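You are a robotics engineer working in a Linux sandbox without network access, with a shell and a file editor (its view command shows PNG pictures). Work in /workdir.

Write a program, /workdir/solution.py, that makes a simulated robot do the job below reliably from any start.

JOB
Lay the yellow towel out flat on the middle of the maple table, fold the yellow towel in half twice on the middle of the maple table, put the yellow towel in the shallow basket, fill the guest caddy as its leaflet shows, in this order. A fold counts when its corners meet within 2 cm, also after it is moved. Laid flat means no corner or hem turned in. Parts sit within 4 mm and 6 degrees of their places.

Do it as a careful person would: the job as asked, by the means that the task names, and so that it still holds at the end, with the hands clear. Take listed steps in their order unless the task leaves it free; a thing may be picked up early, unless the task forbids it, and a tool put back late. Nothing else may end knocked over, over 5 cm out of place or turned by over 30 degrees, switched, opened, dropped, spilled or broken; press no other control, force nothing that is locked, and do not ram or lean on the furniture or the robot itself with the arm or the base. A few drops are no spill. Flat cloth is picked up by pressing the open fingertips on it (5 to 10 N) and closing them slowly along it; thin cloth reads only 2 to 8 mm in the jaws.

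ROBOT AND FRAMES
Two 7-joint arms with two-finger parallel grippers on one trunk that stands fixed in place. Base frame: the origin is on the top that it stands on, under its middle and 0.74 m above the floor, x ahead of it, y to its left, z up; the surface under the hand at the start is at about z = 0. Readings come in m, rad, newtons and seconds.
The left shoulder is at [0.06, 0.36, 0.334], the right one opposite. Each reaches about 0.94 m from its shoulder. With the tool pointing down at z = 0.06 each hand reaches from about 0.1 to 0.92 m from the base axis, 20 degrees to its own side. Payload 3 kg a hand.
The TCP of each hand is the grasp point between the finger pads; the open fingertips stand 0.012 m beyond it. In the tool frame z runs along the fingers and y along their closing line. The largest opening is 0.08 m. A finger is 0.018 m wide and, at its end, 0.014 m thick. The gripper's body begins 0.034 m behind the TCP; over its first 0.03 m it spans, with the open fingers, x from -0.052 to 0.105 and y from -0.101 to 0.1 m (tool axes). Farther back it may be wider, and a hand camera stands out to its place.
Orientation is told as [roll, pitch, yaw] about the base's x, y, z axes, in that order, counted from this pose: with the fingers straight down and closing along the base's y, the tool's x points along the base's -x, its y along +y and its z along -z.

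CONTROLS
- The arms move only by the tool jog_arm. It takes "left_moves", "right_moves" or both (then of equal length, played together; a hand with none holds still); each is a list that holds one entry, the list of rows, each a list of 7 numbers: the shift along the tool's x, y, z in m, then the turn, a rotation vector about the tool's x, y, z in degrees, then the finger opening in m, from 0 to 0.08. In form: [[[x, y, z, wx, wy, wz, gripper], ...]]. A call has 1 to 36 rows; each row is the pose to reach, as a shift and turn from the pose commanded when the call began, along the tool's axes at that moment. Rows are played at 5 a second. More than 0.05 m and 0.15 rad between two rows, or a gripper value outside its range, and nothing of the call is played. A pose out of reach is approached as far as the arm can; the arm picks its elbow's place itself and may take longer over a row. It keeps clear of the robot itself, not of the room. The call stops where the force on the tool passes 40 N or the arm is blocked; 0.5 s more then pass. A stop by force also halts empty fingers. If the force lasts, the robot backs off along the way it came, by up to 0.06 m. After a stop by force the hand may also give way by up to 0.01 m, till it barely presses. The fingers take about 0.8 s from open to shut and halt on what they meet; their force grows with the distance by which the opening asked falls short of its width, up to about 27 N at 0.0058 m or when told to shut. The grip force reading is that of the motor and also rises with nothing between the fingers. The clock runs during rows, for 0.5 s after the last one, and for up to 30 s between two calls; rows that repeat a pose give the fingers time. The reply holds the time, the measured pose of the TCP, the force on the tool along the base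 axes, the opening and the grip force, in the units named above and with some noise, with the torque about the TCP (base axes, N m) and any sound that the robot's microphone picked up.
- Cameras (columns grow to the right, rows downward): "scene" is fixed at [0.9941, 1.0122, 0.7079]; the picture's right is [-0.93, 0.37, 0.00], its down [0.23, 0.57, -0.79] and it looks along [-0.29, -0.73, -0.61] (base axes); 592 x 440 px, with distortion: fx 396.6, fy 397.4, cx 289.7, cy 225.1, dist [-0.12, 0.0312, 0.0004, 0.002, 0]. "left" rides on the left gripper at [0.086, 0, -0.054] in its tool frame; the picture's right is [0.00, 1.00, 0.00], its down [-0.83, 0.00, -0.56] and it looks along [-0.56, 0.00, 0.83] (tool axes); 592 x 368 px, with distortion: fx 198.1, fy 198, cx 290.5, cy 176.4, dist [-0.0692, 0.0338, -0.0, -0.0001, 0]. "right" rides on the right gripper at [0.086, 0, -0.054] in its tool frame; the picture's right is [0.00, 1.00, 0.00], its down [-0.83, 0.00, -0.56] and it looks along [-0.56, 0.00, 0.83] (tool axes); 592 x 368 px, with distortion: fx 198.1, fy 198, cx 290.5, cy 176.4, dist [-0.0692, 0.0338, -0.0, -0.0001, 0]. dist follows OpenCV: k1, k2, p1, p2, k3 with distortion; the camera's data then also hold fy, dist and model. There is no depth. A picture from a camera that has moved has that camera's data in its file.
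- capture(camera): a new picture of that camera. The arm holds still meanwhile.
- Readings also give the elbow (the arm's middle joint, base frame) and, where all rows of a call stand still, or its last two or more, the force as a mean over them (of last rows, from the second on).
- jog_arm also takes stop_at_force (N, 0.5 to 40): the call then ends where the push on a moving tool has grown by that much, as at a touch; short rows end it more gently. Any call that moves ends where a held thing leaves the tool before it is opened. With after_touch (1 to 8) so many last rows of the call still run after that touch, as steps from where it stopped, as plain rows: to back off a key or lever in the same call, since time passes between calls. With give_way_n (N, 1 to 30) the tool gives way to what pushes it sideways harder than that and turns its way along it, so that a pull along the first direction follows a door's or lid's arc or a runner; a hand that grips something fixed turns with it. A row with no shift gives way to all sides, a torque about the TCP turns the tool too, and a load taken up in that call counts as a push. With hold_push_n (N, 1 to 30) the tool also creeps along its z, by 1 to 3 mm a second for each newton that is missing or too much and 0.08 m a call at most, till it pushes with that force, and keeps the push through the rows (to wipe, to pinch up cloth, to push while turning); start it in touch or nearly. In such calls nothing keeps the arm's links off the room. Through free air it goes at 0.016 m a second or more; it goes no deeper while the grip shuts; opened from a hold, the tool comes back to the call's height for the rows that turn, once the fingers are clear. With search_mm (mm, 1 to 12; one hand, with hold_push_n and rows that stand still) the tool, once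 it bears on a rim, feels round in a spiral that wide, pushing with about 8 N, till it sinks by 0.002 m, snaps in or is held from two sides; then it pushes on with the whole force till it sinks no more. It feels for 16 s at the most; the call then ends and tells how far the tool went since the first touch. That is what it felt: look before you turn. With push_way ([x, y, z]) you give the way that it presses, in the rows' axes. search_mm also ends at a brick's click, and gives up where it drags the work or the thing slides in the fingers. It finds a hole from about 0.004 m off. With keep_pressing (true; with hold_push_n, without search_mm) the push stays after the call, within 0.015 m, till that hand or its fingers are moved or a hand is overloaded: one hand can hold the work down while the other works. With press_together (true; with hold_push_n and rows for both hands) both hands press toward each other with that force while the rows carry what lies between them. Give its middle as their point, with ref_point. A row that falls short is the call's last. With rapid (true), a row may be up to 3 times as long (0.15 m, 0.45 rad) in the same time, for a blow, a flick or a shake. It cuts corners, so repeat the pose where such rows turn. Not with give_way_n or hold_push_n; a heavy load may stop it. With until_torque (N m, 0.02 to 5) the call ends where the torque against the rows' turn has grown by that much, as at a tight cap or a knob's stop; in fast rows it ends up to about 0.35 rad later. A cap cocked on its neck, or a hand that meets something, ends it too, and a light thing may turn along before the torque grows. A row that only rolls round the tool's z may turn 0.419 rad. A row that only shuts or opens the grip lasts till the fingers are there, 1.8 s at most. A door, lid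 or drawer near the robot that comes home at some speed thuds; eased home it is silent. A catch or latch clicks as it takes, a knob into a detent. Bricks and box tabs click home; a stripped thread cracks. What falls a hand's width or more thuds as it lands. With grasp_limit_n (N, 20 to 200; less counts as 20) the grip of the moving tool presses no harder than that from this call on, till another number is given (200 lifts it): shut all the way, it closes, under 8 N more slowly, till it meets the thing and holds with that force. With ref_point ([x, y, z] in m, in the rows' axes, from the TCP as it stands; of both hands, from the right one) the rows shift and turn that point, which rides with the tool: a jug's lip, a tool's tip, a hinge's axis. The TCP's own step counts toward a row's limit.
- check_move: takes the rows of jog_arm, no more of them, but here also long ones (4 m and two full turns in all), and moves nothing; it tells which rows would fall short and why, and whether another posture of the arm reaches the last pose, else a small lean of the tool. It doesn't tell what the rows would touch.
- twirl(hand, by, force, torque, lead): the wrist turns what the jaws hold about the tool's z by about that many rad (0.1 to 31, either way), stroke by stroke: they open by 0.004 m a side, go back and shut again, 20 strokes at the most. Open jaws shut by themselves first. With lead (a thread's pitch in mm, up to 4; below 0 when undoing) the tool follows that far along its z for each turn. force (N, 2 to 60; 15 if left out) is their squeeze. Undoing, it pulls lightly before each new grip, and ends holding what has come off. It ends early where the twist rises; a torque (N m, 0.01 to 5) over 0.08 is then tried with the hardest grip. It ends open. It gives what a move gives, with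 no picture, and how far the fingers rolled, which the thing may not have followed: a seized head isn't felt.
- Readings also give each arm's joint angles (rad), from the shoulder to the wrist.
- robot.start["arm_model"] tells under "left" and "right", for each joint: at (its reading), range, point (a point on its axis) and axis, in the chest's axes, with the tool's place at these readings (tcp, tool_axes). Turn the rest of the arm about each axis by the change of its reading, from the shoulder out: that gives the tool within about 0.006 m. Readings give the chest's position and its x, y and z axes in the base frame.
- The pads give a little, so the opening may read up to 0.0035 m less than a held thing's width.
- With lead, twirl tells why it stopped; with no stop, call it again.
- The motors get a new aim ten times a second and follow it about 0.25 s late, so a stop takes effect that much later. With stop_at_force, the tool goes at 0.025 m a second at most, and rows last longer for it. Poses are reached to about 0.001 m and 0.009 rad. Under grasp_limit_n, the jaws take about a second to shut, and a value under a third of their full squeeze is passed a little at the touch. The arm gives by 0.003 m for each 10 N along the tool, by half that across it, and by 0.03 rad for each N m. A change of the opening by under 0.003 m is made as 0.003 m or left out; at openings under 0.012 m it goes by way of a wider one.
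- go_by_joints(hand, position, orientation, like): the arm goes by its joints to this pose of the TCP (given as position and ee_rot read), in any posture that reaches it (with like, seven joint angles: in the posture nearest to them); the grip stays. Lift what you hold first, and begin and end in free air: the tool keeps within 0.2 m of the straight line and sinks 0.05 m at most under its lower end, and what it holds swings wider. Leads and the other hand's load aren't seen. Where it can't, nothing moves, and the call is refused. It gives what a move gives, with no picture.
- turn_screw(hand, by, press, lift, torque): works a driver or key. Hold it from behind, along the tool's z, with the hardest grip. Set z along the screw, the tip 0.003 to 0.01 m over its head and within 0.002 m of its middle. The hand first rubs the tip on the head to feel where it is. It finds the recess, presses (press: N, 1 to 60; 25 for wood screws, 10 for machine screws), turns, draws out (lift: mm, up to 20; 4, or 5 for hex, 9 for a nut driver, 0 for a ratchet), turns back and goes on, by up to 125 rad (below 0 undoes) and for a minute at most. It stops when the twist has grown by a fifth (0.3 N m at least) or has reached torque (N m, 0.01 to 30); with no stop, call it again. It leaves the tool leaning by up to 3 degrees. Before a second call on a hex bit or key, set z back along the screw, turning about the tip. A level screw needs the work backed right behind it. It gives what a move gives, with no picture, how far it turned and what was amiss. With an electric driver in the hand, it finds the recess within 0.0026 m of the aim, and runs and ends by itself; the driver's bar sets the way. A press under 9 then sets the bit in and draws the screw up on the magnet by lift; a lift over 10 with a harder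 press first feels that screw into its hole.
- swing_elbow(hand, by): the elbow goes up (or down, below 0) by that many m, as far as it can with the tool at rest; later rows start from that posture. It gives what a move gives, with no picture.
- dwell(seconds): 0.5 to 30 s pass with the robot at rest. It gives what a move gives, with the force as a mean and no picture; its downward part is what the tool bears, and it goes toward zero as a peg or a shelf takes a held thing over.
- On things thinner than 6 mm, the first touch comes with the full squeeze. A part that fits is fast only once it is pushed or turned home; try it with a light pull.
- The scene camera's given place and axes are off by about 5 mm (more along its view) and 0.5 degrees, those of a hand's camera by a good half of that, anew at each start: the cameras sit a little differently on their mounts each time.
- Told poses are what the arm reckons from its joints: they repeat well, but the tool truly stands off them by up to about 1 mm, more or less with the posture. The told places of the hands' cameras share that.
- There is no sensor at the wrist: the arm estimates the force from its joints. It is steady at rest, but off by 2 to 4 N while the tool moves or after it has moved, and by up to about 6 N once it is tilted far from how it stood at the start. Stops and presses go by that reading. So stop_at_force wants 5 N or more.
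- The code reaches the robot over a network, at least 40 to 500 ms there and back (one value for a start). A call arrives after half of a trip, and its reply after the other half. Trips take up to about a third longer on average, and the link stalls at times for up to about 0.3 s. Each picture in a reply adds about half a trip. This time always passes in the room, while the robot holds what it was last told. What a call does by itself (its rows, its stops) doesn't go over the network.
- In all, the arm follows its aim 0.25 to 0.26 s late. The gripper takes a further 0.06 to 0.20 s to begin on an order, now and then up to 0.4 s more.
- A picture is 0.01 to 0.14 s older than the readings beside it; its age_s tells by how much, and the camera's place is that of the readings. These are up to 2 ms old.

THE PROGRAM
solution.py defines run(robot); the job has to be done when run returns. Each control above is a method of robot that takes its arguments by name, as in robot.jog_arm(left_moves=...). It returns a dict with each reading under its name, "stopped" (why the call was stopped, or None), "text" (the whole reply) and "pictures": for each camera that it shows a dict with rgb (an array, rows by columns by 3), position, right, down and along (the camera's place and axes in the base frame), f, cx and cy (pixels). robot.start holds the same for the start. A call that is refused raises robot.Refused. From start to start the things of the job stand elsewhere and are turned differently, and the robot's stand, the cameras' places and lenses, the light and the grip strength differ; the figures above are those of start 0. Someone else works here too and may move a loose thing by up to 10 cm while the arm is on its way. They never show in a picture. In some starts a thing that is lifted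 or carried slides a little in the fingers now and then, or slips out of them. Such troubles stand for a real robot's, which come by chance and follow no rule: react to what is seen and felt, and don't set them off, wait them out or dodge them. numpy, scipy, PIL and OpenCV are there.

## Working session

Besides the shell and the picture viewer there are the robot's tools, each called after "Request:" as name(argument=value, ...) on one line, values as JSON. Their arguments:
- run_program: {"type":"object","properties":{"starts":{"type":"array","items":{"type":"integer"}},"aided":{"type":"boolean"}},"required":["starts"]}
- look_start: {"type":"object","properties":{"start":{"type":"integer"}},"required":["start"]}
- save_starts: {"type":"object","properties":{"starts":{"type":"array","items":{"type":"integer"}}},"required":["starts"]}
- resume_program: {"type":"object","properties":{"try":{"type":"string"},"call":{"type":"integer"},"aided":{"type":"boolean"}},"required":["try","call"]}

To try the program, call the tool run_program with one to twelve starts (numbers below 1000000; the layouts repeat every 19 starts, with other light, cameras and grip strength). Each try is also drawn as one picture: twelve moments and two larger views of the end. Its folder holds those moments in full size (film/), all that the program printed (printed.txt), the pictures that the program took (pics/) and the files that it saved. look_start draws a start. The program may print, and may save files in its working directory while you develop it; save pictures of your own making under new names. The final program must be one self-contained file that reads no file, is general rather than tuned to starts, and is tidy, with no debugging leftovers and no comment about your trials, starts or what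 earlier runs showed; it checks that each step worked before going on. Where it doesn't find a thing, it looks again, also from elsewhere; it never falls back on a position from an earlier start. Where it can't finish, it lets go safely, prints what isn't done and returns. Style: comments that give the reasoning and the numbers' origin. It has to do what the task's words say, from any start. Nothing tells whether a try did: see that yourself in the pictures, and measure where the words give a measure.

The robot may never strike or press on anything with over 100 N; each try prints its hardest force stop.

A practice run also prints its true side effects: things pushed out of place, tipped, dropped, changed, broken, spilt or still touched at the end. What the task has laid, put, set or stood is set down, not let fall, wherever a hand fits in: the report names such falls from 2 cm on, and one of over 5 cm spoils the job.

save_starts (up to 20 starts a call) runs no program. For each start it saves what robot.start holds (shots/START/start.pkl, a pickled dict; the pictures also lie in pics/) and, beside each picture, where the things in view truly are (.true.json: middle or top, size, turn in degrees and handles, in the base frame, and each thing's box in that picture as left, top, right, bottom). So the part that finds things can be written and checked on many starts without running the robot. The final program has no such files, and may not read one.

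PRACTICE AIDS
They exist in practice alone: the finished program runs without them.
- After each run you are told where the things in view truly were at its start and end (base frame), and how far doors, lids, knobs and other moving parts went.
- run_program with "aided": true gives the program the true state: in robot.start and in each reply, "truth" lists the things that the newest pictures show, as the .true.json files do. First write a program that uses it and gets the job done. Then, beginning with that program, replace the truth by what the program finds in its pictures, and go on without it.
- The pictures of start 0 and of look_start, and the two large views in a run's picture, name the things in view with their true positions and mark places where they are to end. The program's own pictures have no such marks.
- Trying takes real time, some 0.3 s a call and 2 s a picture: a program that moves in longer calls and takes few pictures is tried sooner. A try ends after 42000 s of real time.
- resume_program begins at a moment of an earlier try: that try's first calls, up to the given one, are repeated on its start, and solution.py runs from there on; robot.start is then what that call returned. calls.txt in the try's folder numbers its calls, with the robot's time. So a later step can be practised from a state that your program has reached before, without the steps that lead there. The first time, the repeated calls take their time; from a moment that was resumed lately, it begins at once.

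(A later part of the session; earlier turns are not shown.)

```bash
cd /workdir; cat src/6_caddy.py
```

```text
# ------------------------------------------------------------------------------ the caddy

CARRY = 0.1  # a carried part's foot passes over the bottles, whose caps reach to 0.084


def aside(point, axes):
    """The TCP's place, level with a point, from which the camera looks most steeply down on
    what stands below that point without losing it over the picture's top edge."""
    return point - (0.06 + 0.15 * axes[2, 0]) * at(unit(axes[:2, 0]), 0)


class Filling:
    """Brings the parts from the tray into the caddy, one hand doing all."""

    def __init__(self, robot, y_mid):
        self.robot, self.y_mid, self.hand = robot, y_mid, RIGHT
        self.caddy, self.tray, self.places, self.seated = None, None, {}, []

    def empty(self):
        return [part for part in RECESSED if part not in self.seated]

    def view(self, point, axes, grip=None):
        self.robot.travel({self.hand: Pose(point, axes, grip)})
        return self.robot.look(self.hand)

    def orbit(self, xy, height, yaws):
        """Pictures of a place from several sides.  Yaws are counted towards the other arm,
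        the way in which the wrist turns farthest."""
        side, pictures = 1 if self.hand == RIGHT else -1, []
        for yaw in sorted(yaws, reverse=self.robot.axes(self.hand)[1, 1] < 0):
            pictures.append(self.view(*self.robot.reach(self.hand, at(xy, height), side * yaw, WIDE)))
        return pictures

    def survey(self, finder, name):
        return search(self.robot, self.hand, finder, name, (0.48, self.y_mid - 0.32), 0.42, 10)

    def prepare(self):
        """Finds the caddy, gives the job to the nearer hand, and measures how that hand's
        camera sits on its mount: the recesses must come out alike from all sides."""
        self.caddy = self.survey(lambda picture: find_caddy(picture, self.empty()), "caddy")
        self.hand = LEFT if self.caddy.middle[1] > 0 else RIGHT
        self.robot.travel({other(self.hand): parked(other(self.hand))})
        middle = self.caddy.middle
        pictures = self.orbit(middle - [0.09, 0], 0.21, [0]) + self.orbit(middle, 0.15, [0, 90, 180])
        caddy = find_caddy(pictures[-1], self.empty()) or self.caddy
        self.caddy, share, mount = fit_caddy(pictures, caddy, self.empty(), np.zeros(6))
        note('calibrated', self.hand, self.caddy.middle, self.caddy.angle, share, mount * 1000)  #DBG
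        if share < 0.6:
            raise Trouble("the caddy's recesses are not where its outline puts them")
        self.robot.mount[self.hand] = mount

    def take_stock(self, wanted):
        """Finds the parts that are still to be brought: on the tray, and if the wanted one
        is not there, on the table and the caddy, where it may have slipped or been moved."""
        self.tray, self.places, fallen = self.survey(find_tray, "tray"), {}, []
        for middle, span, feet in ((self.tray.middle, 0.13, [TRAY_FLOOR]),
                                   (self.caddy.middle, 0.13, [0.003, CADDY_TOP]),
                                   (self.tray.middle + [0.04, 0.13], 0.15, [0.0]),
                                   (self.tray.middle + [0.04, -0.13], 0.15, [0.0])):
            pictures = self.orbit(middle, 0.19, [0, 180])
            for part, foot in product(PARTS, feet):
                if part not in self.seated and part not in self.places:
                    place = find_part(pictures, part, middle, span, foot)
                    if place is not None:
                        self.places[part] = place
            if wanted in self.places:
                return
            fallen.append(find_fallen(pictures, wanted, middle, 0.2))
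        merit, lying = max(fallen, key=lambda found: found[0])
        note('fallen', *['%.2f' % f[0] for f in fallen], lying[:2])  #DBG
        if merit < 0.1 or wanted.height < 0.06:
            raise Trouble(f"the {wanted.name} does not stand anywhere in sight")
        self.stand_up(wanted, lying.middle)

    def seat(self, part):
        return at(self.caddy.place(part.seat[:2]), part.seat[2])

    def room(self, part, foot, axes):
        """How far the hand stays from other things when it holds a part at this place."""
        point, arm = foot + UP * part.hold, self.robot.arm[self.hand]
        if not all(0.245 < arm.stretch(p, axes) < 0.695 for p in (point, aside(point + UP * CARRY, axes))):
            return -1.0
        points = point + hand_underside(2 * part.radius + 0.014) @ axes.T
        standing = {**self.places, **{p: self.seat(p) for p in self.seated if p is not DISH}}
        gaps = [np.maximum(np.linalg.norm(points[:, :2] - place[:2], axis=1) - p.radius,
                           points[:, 2] - place[2] - p.height).min()
                for p, place in standing.items() if p is not part]
        # The leaflet stands behind the tray and leans back by 3 in 4.
        leaflet = self.tray.corners()[:, 0].min() - 0.015
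        return min(gaps + [0.8 * (points[:, 0] + 0.75 * points[:, 2] - leaflet).min(), 0.008])

    def choose_grip(self, part):
        """Tool axes for taking and for seating a part.  It is round, so the two yaws are
        free; the tilt must be the same.  Room counts first, then little turning."""
        spots, options = (self.places[part], self.seat(part)), []
        now = bearing(self.robot.axes(self.hand)[:, 1]) - 90
        for tilt in (0, -12, 12):
            rooms = [{yaw: self.room(part, spot, pointing(yaw, tilt))
                      for yaw in self.robot.yaws(self.hand, spot)} for spot in spots]
            for (take, a), (put, b) in product(rooms[0].items(), rooms[1].items()):
                effort = 20 * abs(tilt) + abs(put - take) + abs(nearest(now, take) - take)
                options.append((min(a, b) + 0.2 * (a + b) - 1e-5 * effort, take, put, tilt, a, b))
        _, take, put, tilt, *rooms = max(options)
        note(part.name, 'grip', take, put, tilt, np.array(rooms) * 1000)  #DBG
        if min(rooms) < -0.002:
            raise Trouble(f"there is no room for the hand round the {part.name}")
        return pointing(take, tilt), pointing(put, tilt)

    def lower(self, point, axes):
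        """Across at the present height, then straight down, the last bit slowly."""
        robot, hand = self.robot, self.hand
        robot.go(hand, Pose(at(point, robot.point(hand)[2]), axes), Pose(point + UP * 0.01),
                 Pose(point + UP * 0.003), Pose(point), step=0.025)

    def rise(self, height=CARRY + 0.025):
        point = self.robot.point(self.hand)
        if point[2] < height:
            self.robot.go(self.hand, Pose(at(point, height)), step=0.03)

    def holds(self, part):
        return (self.robot.grip[self.hand] == 0
                and -0.005 < self.robot.width(self.hand) - 2 * part.radius < 0.003)

    def measure(self, part, place, axes):
        """A part's place from two sides of the spot over it, ending right above it."""
        above = at(place, CARRY + 0.025)
        pictures = [self.view(aside(above + UP * 0.02, axes), axes, 2 * part.radius + 0.014),
                    self.view(above, axes)]
        found, share = fit_rim(pictures, place, part.rim)
        note('  measured', share, (found - place) * 1000)  #DBG
        if share < 0.4:
            raise Trouble(f"the {part.name} does not stand where it should")
        return found

    def close_on(self, part):
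        self.robot.go(self.hand, Pose(None, None, 0.0), rest=3, grasp_limit_n=20)
        if not self.holds(part):
            raise Trouble(f"the fingers did not close on the {part.name}")

    def take(self, part, axes):
        """Grips a part and returns where its foot is in the tool frame."""
        robot, hand = self.robot, self.hand
        place = self.places[part] = self.measure(part, self.places[part], axes)
        self.lower(place + UP * part.hold, axes)
        self.close_on(part)
        foot = (place - robot.point(hand)) @ robot.axes(hand) * [1, 0, 1]  # the jaws centre it in y
        self.rise(CARRY + part.hold)
        return foot

    def sight_seat(self, part, axes):
        """With the part in the hand, measures where its seat is now."""
        for _ in range(3):
            seat = self.seat(part)
            picture = self.view(aside(at(seat, CARRY + part.hold), axes), axes)
            _, share, _ = fit_caddy([picture], self.caddy, self.empty())
            rim = DISH.rim if part is SOAP else Rim(0.01, RED, ((part.radius + PLAY, 1),))
            found, own_share = fit_rim([picture], at(seat, DISH.seat[2]), rim)
            note('  seat', share, own_share, (found - seat)[:2] * 1000)  #DBG
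            if share > 0.3 and own_share > 0.4:
                self.caddy = self.caddy._replace(middle=self.caddy.middle + (found - seat)[:2])
                return self.seat(part)
            self.find_caddy_again()
        raise Trouble(f"the seat of the {part.name} cannot be made out")

    def find_caddy_again(self):
        angles = self.caddy.angle + np.arange(-42, 43, 6)
        self.caddy = self.survey(lambda picture: find_caddy(picture, self.empty(), angles), "caddy")

    def set_down(self, point, axes, stir=0.0):
        """Feels down to 3 mm below a point and returns how far above it the tool ended.
        Aim and grip are together about as uncertain as the play in a recess, so the tool may
        stir in a small circle while the foot passes the rim, 10 mm over the floor."""
        self.lower(point + UP * 0.013, axes)
        spiral = [point + at(stir * way(60 * row), 0.012 - 0.0004 * row) for row in range(18 if stir else 0)]
        self.robot.go(self.hand, *(Pose(p, axes) for p in spiral + [point + UP * 0.004, point - UP * 0.003]),
                      step=0.0025, stop_at_force=10)
        note('  down', (self.robot.point(self.hand) - point) * 1000, self.robot.force(self.hand))  #DBG
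        return self.robot.point(self.hand)[2] - point[2]

    def let_go(self, part):
        self.robot.go(self.hand, Pose(None, None, 2 * part.radius + 0.014), rest=2)
        self.rise()

    def sight_fallen(self, part, xy):
        """A fallen part's box, pointing from its foot to its top."""
        robot = self.robot
        merit, lying = find_fallen(self.orbit(xy, 0.17, [0, 180]), part, xy, 0.11)
        note('  lying', merit, lying[:2])  #DBG
        truth(self.robot, part, 'lying')  #DBG
        if merit < 0.14:
            raise Trouble(f"the {part.name} does not lie where it should")

        def foot_contrast(box):
            centre = robot.mid_yaw(self.hand, xy)
            yaw = np.clip(nearest(box.angle, centre), centre - 145, centre + 145)
            self.rise(0.21)
            picture = self.view(*robot.reach(self.hand, at(box.middle - 0.06 * way(yaw), 0.13), yaw))
            note('  end', box.angle, end_contrast(picture, box))  #DBG
            return end_contrast(picture, box)
        return min(lying, lying._replace(angle=lying.angle + 180), key=foot_contrast) if part is CUP else lying

    def take_fallen(self, part, xy, axes):
        """Grips a lying part 3 mm over its axis, which keeps the fingertips off the table."""
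        self.robot.travel({self.hand: Pose(at(xy, 0.15), axes, 2 * part.radius + 0.018)})
        if self.robot.go(self.hand, Pose(at(xy, part.radius + 0.02)), step=0.005, stop_at_force=10):
            raise Trouble(f"there is no room for the hand round the {part.name}")
        self.set_down(at(xy, part.radius + 0.006), axes)
        self.close_on(part)
        self.rise()

    def lay_clear(self, part, lying, goal):
        """Moves a fallen part to another lying pose, by the grip that has the most room."""
        arm, options = self.robot.arm[self.hand], [(-1.0,)]
        foot = at(lying.middle, part.radius + 0.003 - part.hold)  # of a standing part gripped as high
        for turn, tilt in product((0, 180), (0, 15, -15, 30, 45)):
            if all(arm.posture(at(box.middle, 0.1), pointing(box.angle + turn, tilt)) is not None for box in (lying, goal)):
                options.append((self.room(part, foot, pointing(lying.angle + turn, tilt)), -abs(tilt) - turn, turn, tilt))
        note('  lay clear', max(options), goal[:2])  #DBG
        if max(options)[0] < -0.002:
            raise Trouble(f"there is no room for the hand round the {part.name}")
        turn, tilt = max(options)[2:]
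        self.take_fallen(part, lying.middle, pointing(lying.angle + turn, tilt))
        put = pointing(goal.angle + turn, tilt)
        self.robot.travel({self.hand: Pose(at(goal.middle, CARRY + 0.025), put)})
        self.set_down(at(goal.middle, part.radius + 0.004), put)
        self.let_go(part)

    def stand_up(self, part, xy):
        """A fallen part is first laid on the free table beside the tray, across the arm's way.
        There the hand takes it leaning 50 degrees over its top; swung to 40 degrees on the
        other side, which just keeps the camera off the table, it holds the part upright."""
        shoulder, y = self.robot.arm[self.hand].shoulder[:2], self.tray.middle[1] + 0.23
        spot = np.array([min(shoulder[0] + np.sqrt(0.71 ** 2 - (y - shoulder[1]) ** 2), 0.54), y])
        goal = Box(spot, bearing(spot - shoulder) + (90 if self.hand == RIGHT else -90), None)
        for _ in range(4):
            lying = self.sight_fallen(part, xy)
            if stands_at(lying, goal):
                break
            self.lay_clear(part, lying, goal)
            xy = spot
        else:
            raise Trouble(f"the {part.name} does not stay where it is laid")
        xy, upright = lying.place([part.hold - part.height / 2, 0]), pointing(lying.angle, -40)
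        self.take_fallen(part, xy, pointing(lying.angle, 50))
        self.robot.go(self.hand, Pose(None, upright))
        self.set_down(at(xy, part.hold - 0.001), upright)
        self.let_go(part)
        self.rise(0.16)
        truth(self.robot, part, 'stood')  #DBG
        place = find_part(self.orbit(xy, 0.19, [0, 180]), part, xy, 0.06, 0.0)
        if place is None:
            raise Trouble(f"the {part.name} did not come to stand")
        self.places[part] = place

    def bring(self, part):
        if part not in self.places:
            self.take_stock(part)
        take, put = self.choose_grip(part)
        foot = self.take(part, take)
        try:
            seat = self.sight_seat(part, put)
            short = self.set_down(seat - put @ foot, put, 0.0 if part is SOAP else 0.002)
            if short > 0.0025 or not self.holds(part):
                raise Trouble(f"the {part.name} did not go down into its seat")
        except Trouble:
            # It caught on the rim or slid in the fingers.  On its old spot it stands level
            # again, ready for a fresh grip.
            if self.holds(part):
                self.rise(CARRY + part.hold)
                self.robot.travel({self.hand: Pose(at(self.places[part], CARRY + part.hold), take)})
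                self.set_down(self.places[part] - take @ foot, take)
            raise
        self.let_go(part)
        del self.places[part]
        off = self.measure(part, seat, put) - seat
        truth(self.robot, part, 'seated')  #DBG
        if np.linalg.norm(off[:2]) > 0.005 or abs(off[2]) > 0.003:  # stirring shifts the caddy by 2 mm
            raise Trouble(f"the {part.name} does not sit in its place")
        self.seated.append(part)

    def run(self):
        persist(self.prepare, self.rise)
        for part in PARTS:
            def recover(part=part):
                truth(self.robot, part, 'trouble')  #DBG
                self.let_go(part)
                self.places = {}
            persist(lambda part=part: self.bring(part), recover, 6)
```

```bash
cd /workdir; cat src/2_vision.py
```

```text
# ------------------------------------------------------------------------------ pictures

CLEAR_ROWS = 226  # below this row a hand's camera sees its own fingers


class Picture:
    """A hand camera's picture, with its pose corrected by the measured mounting error."""

    def __init__(self, data, mount):
        self.data, self.rgb = data, data["rgb"]
        told = np.column_stack([data["right"], data["down"], data["along"]])
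        self.eye = np.array(data["position"]) + told @ mount[:3]
        self.axes = told @ Rotation.from_rotvec(mount[3:]).as_matrix()
        self.matrix = np.array([[data["f"], 0, data["cx"]], [0, data["fy"], data["cy"]], [0, 0, 1]])
        self.smooth = self.tint = None

    def project(self, points):
        local = (points - self.eye) @ self.axes
        x, y = (local[..., i] / np.maximum(local[..., 2], 1e-3) for i in (0, 1))
        k1, k2, p1, p2, k3 = self.data["dist"]
        r2 = np.minimum(x * x + y * y, 6.0)
        k = 1 + r2 * (k1 + r2 * (k2 + r2 * k3))
        bent = np.stack([x * k + 2 * p1 * x * y + p2 * (r2 + 2 * x * x),
                         y * k + 2 * p2 * x * y + p1 * (r2 + 2 * y * y)], axis=-1)
        return bent * self.matrix.diagonal()[:2] + self.matrix[:2, 2]

    def rays(self, pixels):
        flat = cv2.undistortPointsIter(np.reshape(pixels, (-1, 1, 2)).astype(float), self.matrix,
                                       np.array(self.data["dist"], float), None, None, (3, 30, 1e-6))
        return at(flat[:, 0], 1) @ self.axes.T

    def on_plane(self, pixels, z):
        rays = self.rays(pixels)
        return self.eye[:2] + rays[:, :2] * (z - self.eye[2]) / np.minimum(rays[:, 2:], -0.1)

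    def clear(self, pixels):
        return ((pixels > 2) & (pixels < [self.rgb.shape[1] - 3, CLEAR_ROWS])).all(axis=-1)

    def read(self, image, points):
        """The image's values at a 2D array of points, and which of them are in view."""
        pixels = self.project(points).astype(np.float32)
        values = cv2.remap(image, pixels[..., 0], pixels[..., 1], cv2.INTER_LINEAR,
                           borderMode=cv2.BORDER_REPLICATE)
        return values, self.clear(pixels)

    def colours(self):
        if self.smooth is None:
            self.smooth = cv2.GaussianBlur(self.rgb.astype(np.float32), (0, 0), 0.7)
        return self.smooth

    def tints(self):
        """log(R/G), log(B/G) and log G, less those of the maple table.  This takes out
        the exposure and the colour cast, and most of the shadows."""
        if self.tint is None:
            red, green, blue = cv2.split(np.log(self.colours() + 8))
            tint = cv2.merge([red - green, blue - green, green])
            some = tint[:CLEAR_ROWS:3, ::3].reshape(-1, 3)
            wood = some[(np.abs(some[:, :2] - [0.37, -0.42]) < 0.22).all(axis=1)]
            self.tint = tint - np.float32(np.median(wood, 0) if len(wood) > 200 else [0.33, -0.41, 4.5])
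        return self.tint


# Colours as ranges of the first two tints.
HUES = {"green": ((-3.0, -0.5), (-1.5, 0.15)), "orange": ((0.22, 0.9), (-1.5, -0.05)),
        "pink": ((0.05, 0.5), (0.28, 0.65)), "purple": ((-0.1, 0.6), (0.7, 3.0)),
        "blue": ((-3.0, -0.48), (0.38, 3.0)), "white": ((-0.42, -0.13), (0.1, 0.5))}


def hue(picture, name):
    (a0, a1), (b0, b1) = HUES[name]
    return np.float32(cv2.inRange(picture.tints(), (a0, b0, -9), (a1, b1, 9)) > 0)


class Sheet:
    """A map of the table round a point; rows run along x and columns along y."""

    def __init__(self, middle, half, cell):
        self.cell = cell
        self.xy = middle[:2] + self.offsets(*half)

    def offsets(self, half_x, half_y):
        x, y = (np.arange(-round(h / self.cell), round(h / self.cell) + 1) for h in (half_x, half_y))
        return np.stack(np.meshgrid(x, y, indexing="ij"), axis=-1) * self.cell

    def draw(self, picture, image, z):
        values, seen = picture.read(image, at(self.xy, z))
        return values * seen.reshape(seen.shape + (1,) * (values.ndim - 2))

    def peak(self, scores):
        cell = np.unravel_index(np.argmax(scores), scores.shape)
        return float(scores[cell]), self.xy[cell]

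    def find_box(self, half, angles, score):
        """The best pose of a rectangular thing.  score gets the map's offsets in the
        thing's frame, to build its stencils from, and returns a map of merits."""
        offsets = self.offsets(*[np.hypot(*half) + 0.025] * 2)

        def best(trials):
            return max(((*self.peak(score(offsets @ spin(a))), a) for a in trials), key=lambda t: t[0])
        merit, middle, angle = best(best(angles)[2] + np.arange(-4, 5))
        return merit, Box(middle, float(angle), np.array(half))


def mean_under(values, stencil):
    """For every cell, the mean of a map under a stencil that is centred there."""
    weights = np.float32(stencil) / max(np.count_nonzero(stencil), 1)
    return cv2.filter2D(np.float32(values), -1, weights, borderType=cv2.BORDER_CONSTANT)


def band(distance, low, high):
    return (distance > low) & (distance <= high)


def find_front_edge(picture):
    """x of the table's front edge: the line along y across which the brightness jumps at
    most places."""
    sheet = Sheet(np.array([0.75, picture.eye[1]]), (0.15, 0.35), 0.002)
    light, seen = picture.read(picture.tints(), at(sheet.xy, 0))
    jump = np.abs(ndimage.gaussian_filter1d(light, 1.2, axis=0, order=1)).sum(axis=-1) * seen
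    return float(sheet.xy[np.argmax(np.percentile(jump, 35, axis=1)), 0, 0])


BASKET_HALF, BASKET_FLOOR, BASKET_RIM = (0.153, 0.118), 0.008, 0.046


def find_basket(picture):
    """Wicker is the only thing here with a strong fine pattern in the colours of wood.  Its
    braided rim, 13 mm wide, looks like the table, but the walls within it are dark."""
    tints = picture.tints()
    light = np.ascontiguousarray(tints[..., 2])
    wood = (np.abs(tints[..., 0]) < 0.2) & (tints[..., 1] < 0.15)
    rough = np.minimum(np.abs(light - cv2.medianBlur(light, 5)) / 0.05, 1) * wood
    dark = np.clip(cv2.GaussianBlur(light, (0, 0), 5) - light, -0.2, 0.2) / 0.2 * wood
    sheet = Sheet(picture.eye + [0.03, 0, 0], (0.33, 0.35), 0.003)
    rough, dark = (sheet.draw(picture, np.float32(image), BASKET_RIM - 0.004) for image in (rough, dark))

    def score(local):
        gap = beyond_box(local, BASKET_HALF) + 0.013
        return (mean_under(rough, band(gap, -0.025, 0)) - mean_under(rough, band(gap, 0.01, 0.03))
                + mean_under(dark, band(gap, -0.01, 0)) - mean_under(dark, band(gap, 0, 0.01)))
    merit, basket = sheet.find_box(BASKET_HALF, range(-45, 135, 6), score)
    note('basket merit %.2f' % merit, basket.middle, basket.angle)  #DBG
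    return basket if merit > 1.05 else None  # a basket in full view has 1.3 or more


def find_tray(picture):
    """The grey tray with what stands on it: a rectangle that is not the colour of wood."""
    tints, half = picture.tints(), (0.11, 0.075)
    sheet = Sheet(picture.eye, (0.25, 0.35), 0.004)
    grey = sheet.draw(picture, np.float32((tints[..., 1] > 0.15) & (tints[..., 2] < 0.1)), 0.012)
    grey -= sheet.draw(picture, np.float32(tints[..., 1] > 0.8), 0.012)

    def score(local):
        gap = beyond_box(local, half)
        return mean_under(grey, gap < 0) - mean_under(np.abs(grey), band(gap, 0.004, 0.024))
    merit, tray = sheet.find_box(half, range(0, 180, 6), score)
    note('tray merit %.2f' % merit)  #DBG
    return tray if merit > 0.25 else None


def find_tub(picture):
    """Points of the blue tub that stands beyond the basket."""
    sheet = Sheet(picture.eye + [0, 0.25, 0], (0.4, 0.3), 0.008)
    blue = ndimage.binary_opening(sheet.draw(picture, hue(picture, "blue"), 0.03) > 0.5, iterations=2)
    return sheet.xy[blue & ~ndimage.binary_erosion(blue)]


# ------------------------------------------------------------------------------ round things

RED, GREEN, BLUE = range(3)
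# A level circle, this high over a thing's foot.  Each of its edges has a radius and is
# brighter outside (+1) or inside (-1) in the channel that shows it best.
Rim = namedtuple("Rim", "height channel edges")
# hold is the TCP's height over the foot: enough for the fingertips to stay above the seat.
Part = namedtuple("Part", "name hue radius height hold seat rim")
CAP = Rim(0.078, BLUE, ((0.01, -1),))
# In the order of the leaflet, each with the seat that it shows, in the caddy's frame.
PARTS = (
    Part("shampoo", "green", 0.015, 0.078, 0.052, (-0.076, 0.033, 0.005), CAP),
    Part("body wash", "orange", 0.015, 0.078, 0.052, (-0.030, 0.033, 0.005), CAP),
    Part("lotion", "pink", 0.015, 0.078, 0.052, (0.016, 0.033, 0.005), CAP),
    Part("candle", "purple", 0.021, 0.043, 0.037, (0.069, 0.032, 0.005),
         Rim(0.0428, GREEN, ((0.0184, -1),))),
    Part("dish", "blue", 0.028, 0.022, 0.026, (-0.048, -0.026, 0.005),
         Rim(0.0207, BLUE, ((0.0247, 1), (0.028, -1)))),
    Part("soap", "white", 0.0205, 0.022, 0.0235, (-0.048, -0.026, 0.019),
         Rim(0.0205, RED, ((0.0201, -1),))),
    Part("cup", "white", 0.025, 0.070, 0.052, (0.036, -0.028, 0.005),
         Rim(0.0707, BLUE, ((0.0218, 1),))))
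CANDLE, DISH, SOAP, CUP = PARTS[3:]
RECESSED = tuple(part for part in PARTS if part is not SOAP)  # the soap's seat is the dish
CADDY_HALF, CADDY_TOP, TRAY_FLOOR = (0.1, 0.062), 0.015, 0.004
PLAY = 0.0008  # a recess is this much wider in radius than its part
SPOKES = 48


def rim_pixels(picture, middle, radius, sign, reach, channel):
    """Where a level circle's edge crosses each of its spokes, searched within reach."""
    steps = np.arange(-reach, reach, 0.0001)
    points = at(middle[:2] + circle(SPOKES)[:, None] * (radius + steps)[:, None], middle[2])
    colours, seen = picture.read(picture.colours(), points)
    slope = sign * ndimage.gaussian_filter1d(colours[..., channel], 4, axis=1, order=1)
    crests = (slope == ndimage.maximum_filter1d(slope, 7, axis=1)) & seen
    crests[:, :2] = crests[:, -2:] = False
    merit = slope * crests * (1 - 0.5 * (steps / reach) ** 2)
    good = merit.max(axis=1) > 0.12  # grey levels in 0.1 mm; grain stays below this
    return picture.project(points[np.arange(SPOKES), merit.argmax(axis=1)][good])


def robust_fit(misses, start, scale):
    return optimize.least_squares(misses, start, loss="cauchy", f_scale=scale, x_scale=0.001).x


def fit_rim(pictures, foot, rim):
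    """The foot under a rim, refined, and the share of spokes that agree with it.  From one
    picture the height stays as given, from several it is measured."""
    middle, free = foot + UP * rim.height, 3 if len(pictures) > 1 else 2
    for reach in (0.004, 0.0025, 0.0015):
        found = [(p, radius, rim_pixels(p, middle, radius, sign, reach, rim.channel))
                 for p in pictures for radius, sign in rim.edges]
        found = [f for f in found if len(f[2]) > 8]
        if len({id(f[0]) for f in found}) < free - 1:
            return foot, 0.0

        def misses(guess):
            x, y, z = *guess, *middle[free:]
            return np.concatenate([np.linalg.norm(p.on_plane(pixels, z) - [x, y], axis=1) - radius
                                   for p, radius, pixels in found])
        middle[:free] = robust_fit(misses, middle[:free], reach / 5)
    agree = np.count_nonzero(np.abs(misses(middle[:free])) < 0.0006)
    return middle - UP * rim.height, agree / (SPOKES * len(pictures) * len(rim.edges))


def fit_caddy(pictures, caddy, parts, mount=None):
    """The caddy's pose from the rims of these parts' recesses, the share of spokes that
    agree, and the camera's mounting error, which is solved for if a start for it is given."""
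    state = np.r_[caddy.middle, np.radians(caddy.angle), () if mount is None else mount]

    def unpack(state):
        views = pictures if mount is None else [Picture(p.data, state[3:]) for p in pictures]
        return Box(state[:2], np.degrees(state[2]), caddy.half), views
    for reach in (0.008, 0.004, 0.002):
        box, views = unpack(state)
        found = [np.vstack([np.column_stack([pixels, np.tile([*part.seat[:2], part.radius + PLAY], (len(pixels), 1))])
                            for part in parts for pixels in
                            [rim_pixels(view, at(box.place(part.seat[:2]), CADDY_TOP), part.radius + PLAY, 1, reach, RED)]])
                 for view in views]
        if min(map(len, found)) < 12:
            return caddy, 0.0, mount

        def misses(state):
            box, views = unpack(state)
            return np.concatenate([
                np.linalg.norm(v.on_plane(f[:, :2], CADDY_TOP) - box.place(f[:, 2:4]), axis=1) - f[:, 4]
                for v, f in zip(views, found)] + [0.05 * state[3:]])
        state = robust_fit(misses, state, reach / 6)
    share = np.count_nonzero(np.abs(misses(state)) < 0.0007) / SPOKES / len(parts) / len(pictures)
    return unpack(state)[0], share, state[3:]


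def find_caddy(picture, empty, angles=range(-180, 180, 6)):
    """The caddy by its bamboo, which is lighter and yellower than the table, and by the dark
    rims and coloured floors of the recesses that are still empty."""
    sheet = Sheet(picture.eye + [0.1, 0, 0], (0.22, 0.3), 0.003)
    tints = sheet.draw(picture, picture.tints(), CADDY_TOP)
    bamboo = np.clip(-tints[..., 1] * 5, -1, 1) * (np.abs(tints[..., 1]) < 0.4)
    light = np.clip(tints[..., 2] - cv2.GaussianBlur(tints[..., 2], (0, 0), 4), -0.2, 0.2) / 0.2
    floors = {part: sheet.draw(picture, hue(picture, part.hue), 0.009) for part in empty if part.rim is CAP}

    def score(local):
        gap = beyond_box(local, CADDY_HALF)
        rims = {p: np.linalg.norm(local - p.seat[:2], axis=-1) - p.radius - PLAY for p in RECESSED}
        merit = (mean_under(bamboo, (gap < 0) & (np.min(list(rims.values()), axis=0) > 0))
                 - mean_under(bamboo, band(gap, 0, 0.02))) / 2
        if empty:
            rim = np.min([rims[p] for p in empty], axis=0)
            merit += mean_under(light, band(rim, 0, 0.005)) - mean_under(light, band(rim, -0.005, 0))
        return merit + sum(mean_under(floor, rims[p] < -0.003) for p, floor in floors.items()) / 3
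    merit, caddy = sheet.find_box(CADDY_HALF, angles, score)
    note('caddy merit %.2f' % merit)  #DBG
    return caddy if merit > 0.3 else None


def find_part(pictures, part, around, span, foot=TRAY_FLOOR):
    """Where a part's foot stands, or None.  All pictures must show a circle of its size at
    its height, and its colour on the body below."""
    sheet, rim = Sheet(around, (span, span), 0.002), part.rim
    offsets = sheet.offsets(0.044, 0.044)
    radii = np.linalg.norm(offsets, axis=-1)
    rounds, tinted = [], []
    for picture in pictures:
        light = sheet.draw(picture, np.log(picture.colours()[..., rim.channel] + 20), foot + rim.height)
        slopes = [ndimage.gaussian_filter1d(light, 0.7, axis=axis, order=1) for axis in (0, 1)]
        strength = np.hypot(*slopes) + 0.03
        ring = sum(sign * (np.abs(radii - r) < 0.0015) / r for r, sign in rim.edges)[..., None] * offsets
        rounds.append(sum(mean_under(slopes[i] / strength, ring[..., i]) for i in (0, 1)))
        body = sheet.draw(picture, hue(picture, part.hue), foot + 0.68 * part.height)
        tinted.append(mean_under(body, radii < part.radius + 0.002))
    enough = 0.08 if part is CANDLE else 0.25  # from above, a candle shows little of its glass
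    colour = np.minimum(np.mean(tinted, 0) / enough, 1)
    merit, xy = sheet.peak((np.mean(rounds, 0) + np.min(rounds, 0)) / 2 * colour * (colour > 0.5))
    place, share = fit_rim(pictures, at(xy, foot), rim)
    note(part.name, 'merit %.2f share %.2f foot %.4f' % (merit, share, place[2]))  #DBG
    sure = share > (0.45 if part is DISH else 0.65)  # of the dish's two edges, one is faint
    return place if sure and merit > 0.15 and abs(place[2] - foot) < 0.008 else None


def find_fallen(pictures, part, around, span):
    """The merit and the box of a bottle or the cup lying on its side.  A bottle's box points
    from its coloured foot to its white cap; from above, the cup's ends look alike."""
    sheet, half = Sheet(around, (span, span), 0.002), (part.height / 2, part.radius)

    def seen(name):  # the tray has the hue of white, but is darker than the table
        return np.min([sheet.draw(p, hue(p, name) * (p.tints()[..., 2] > (0 if name == "white" else -9)), part.radius)
                       for p in pictures], axis=0)
    own, white = seen(part.hue), seen("white")

    def score(local):
        gap, low = beyond_box(local, half), local[..., 0] < 0.022 - half[0]
        return (mean_under(own, (gap < 0) & low) * mean_under(white, (gap < 0) & ~low)
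                - mean_under(np.maximum(own, white), band(gap, 0.002, 0.012)))
    return sheet.find_box(half, range(0, 360, 9), score)


def end_contrast(picture, lying):
    """How unevenly the rear end of the lying cup is lit: its mouth more so than its base."""
    disc = np.linspace(0.2, 0.75, 5)[:, None, None] * CUP.radius * circle(16)
    points = at(lying.place([-lying.half[0], 0]) + disc[..., :1] * way(lying.angle + 90), CUP.radius)
    return picture.read(picture.tints(), points + disc[..., 1:] * UP)[0][..., 2].std()


# ------------------------------------------------------------------------------ cloth

TOWEL_HALF = np.array([0.208, 0.136])
LAYER = 0.0065  # what each layer of the towel adds to the height
STEP = 0.002  # between the points of an outline


def yellowness(picture):
    """About 0 on wood, 0.65 on the towel and 0.35 in its deepest shadows."""
    tints = picture.tints()
    return -(tints[..., 0] + tints[..., 1]) * (tints[..., 0] > -0.45)


def towel_mask(picture):
    yellow = yellowness(picture)
    patches, count = ndimage.label(yellow > 0.31)
    sizes = np.bincount(patches[yellow > 0.48], minlength=count + 1)
    return ndimage.binary_fill_holes(patches == sizes.argmax()) if sizes.max() > 150 else None


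def find_outline(picture, z=0.005):
    """The towel's outline on a level plane, as points in counter-clockwise order."""
    mask = towel_mask(picture)
    if mask is None:
        return None
    fine = cv2.resize(cv2.GaussianBlur(np.float32(mask), (0, 0), 0.7), None, fx=3, fy=3) > 0.5
    contour = max(cv2.findContours(np.uint8(fine), cv2.RETR_EXTERNAL, cv2.CHAIN_APPROX_NONE)[0], key=len)
    points = ndimage.gaussian_filter1d(picture.on_plane((contour[:, 0] - 1) / 3, z), 2, axis=0, mode="wrap")
    points = np.vstack([points, points[0]])[::1 if cv2.contourArea(np.float32(points), True) > 0 else -1]
    run = np.r_[0, np.cumsum(np.linalg.norm(np.diff(points, axis=0), axis=1))]
    return np.column_stack([np.interp(np.arange(0, run[-1], STEP), run, c) for c in points.T])


def share_open(outline):
    """How much of the towel's area the outline encloses."""
    return cv2.contourArea(np.float32(outline)) / (4 * TOWEL_HALF.prod())


def depth_in(outline, points):
    contour = np.float32(outline * 1000)
    return np.array([cv2.pointPolygonTest(contour, tuple(p * 1000), True) for p in points]) / 1000


# sides: the directions in which the outline leaves the point, forwards and backwards.
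# flaw is 0 for a right angle between straight sides and below 1 for a likely true corner.
Tip = namedtuple("Tip", "xy sides flaw")


def find_tips(outline):
    def opening(steps):
        back, ahead = (np.roll(outline, s, axis=0) - outline for s in (steps, -steps))
        return (bearing(back.T) - bearing(ahead.T)) % 360
    angles, tips = (opening(6) + opening(12)) / 2, []
    for i in np.flatnonzero((angles == ndimage.minimum_filter1d(angles, 15, mode="wrap")) & (angles < 140)):
        legs = [outline[(i + s * np.arange(3, 21)) % len(outline)] for s in (1, -1)]
        sides = [unit(leg[-4:].mean(axis=0) - leg[:4].mean(axis=0)) for leg in legs]
        bend = max(np.abs((leg - leg.mean(axis=0)) @ [-s[1], s[0]]).max() for leg, s in zip(legs, sides))
        tips.append(Tip(outline[i], sides, abs(np.degrees(np.arccos(sides[0] @ sides[1])) - 88) / 30 + bend / 0.005))
    return tips


def trace_hem(picture, tip, side):
    """Follows the hem that leaves a corner, along the outline and on over other cloth, where
    it throws a thin shadow.  Returns its points and how clear it is, from 0 to 1."""
    along, across = tip.sides[side], way(bearing(tip.sides[side]) + (-90 if side else 90))
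    s, t = np.arange(0, 0.44, 0.004), np.arange(-0.15, 0.15, 0.001)
    points = tip.xy + s[:, None, None] * along + t[:, None] * across
    cloth = picture.read(np.float32(towel_mask(picture)), at(points, LAYER))[0]
    light = ndimage.gaussian_filter1d(picture.read(picture.tints(), at(points, LAYER))[0][..., 2], 1, axis=0)

    def beside(values, steps):
        return np.roll(values, -steps, axis=-1)
    shadow = (np.minimum(beside(light, 4), beside(light, -5)) - light) * beside(cloth, 4)
    signs = np.maximum(beside(cloth, 3) - beside(cloth, -3), np.clip(shadow / 0.06, 0, 1))
    total, moves = [-np.abs(t) * 1000], []
    for row in signs[1:]:
        options = np.array([beside(total[-1], k) - 0.1 * k * k for k in range(-2, 3)])
        moves.append(options.argmax(axis=0) - 2)
        total.append(options.max(axis=0) + row - 0.4)
    end, lane = np.unravel_index(np.argmax(total), signs.shape)
    lanes = [lane]
    for move in moves[:end][::-1]:
        lanes.insert(0, (lanes[0] + move[lanes[0]]) % len(t))
    return points[np.arange(end + 1), lanes], signs[np.arange(end + 1), lanes].mean()


def fit_cloth(outline):
    """The rectangle that fits an outline, with its long side first, and the largest distance
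    of the outline from it or of its corners from the outline."""
    middle, size, angle = cv2.minAreaRect(np.float32(outline))
    if size[0] < size[1]:
        size, angle = size[::-1], angle + 90

    start = np.r_[middle, np.radians(angle), np.divide(size, 2)]

    def unpack(state):
        return Box(state[:2], nearest(np.degrees(state[2]), 90, 180), state[3:])
    box = unpack(robust_fit(lambda state: np.r_[unpack(state).gap(outline), 0.1 * (state - start)], start, 0.003))
    return box, max(np.abs(box.gap(outline)).max(), -depth_in(outline, box.corners()).min())


def ledge(pictures, box, outward, z):
    """How far lower layers stick out from under the top one, next to the ends of the folded
    towel's side that faces this way.  The top one's edge is a sharp step into shade."""
    outward, widths = nearest(box.angle + 90, outward, 180), [0.0]
    for picture, end in product(pictures, (-1, 1)):
        s, t = end * (box.half[0] - np.linspace(0.02, 0.04, 10)), box.half[1] + np.arange(-0.09, 0.05, 0.001)
        points = at(box.middle + s[:, None, None] * way(outward + 90) + t[:, None] * way(outward), z)
        rims = picture.read(np.float32(towel_mask(picture)), points)[0].sum(axis=1).round().astype(int)
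        light = picture.read(picture.tints(), points)[0][..., 2]
        inwards = np.take_along_axis(light, np.clip(rims[:, None] - np.arange(60), 0, len(t) - 1), 1).mean(axis=0)
        rise = ndimage.gaussian_filter1d(inwards, 1.2, order=1)
        rise -= ndimage.median_filter(rise, 15)
        steps = np.flatnonzero((rise == ndimage.maximum_filter1d(rise, 5)) & (rise > 0.0105))  # folds stay below this
        widths += list(steps * 0.001 - 0.002)  # the outline's blur adds 2 mm
    return max(widths)
```

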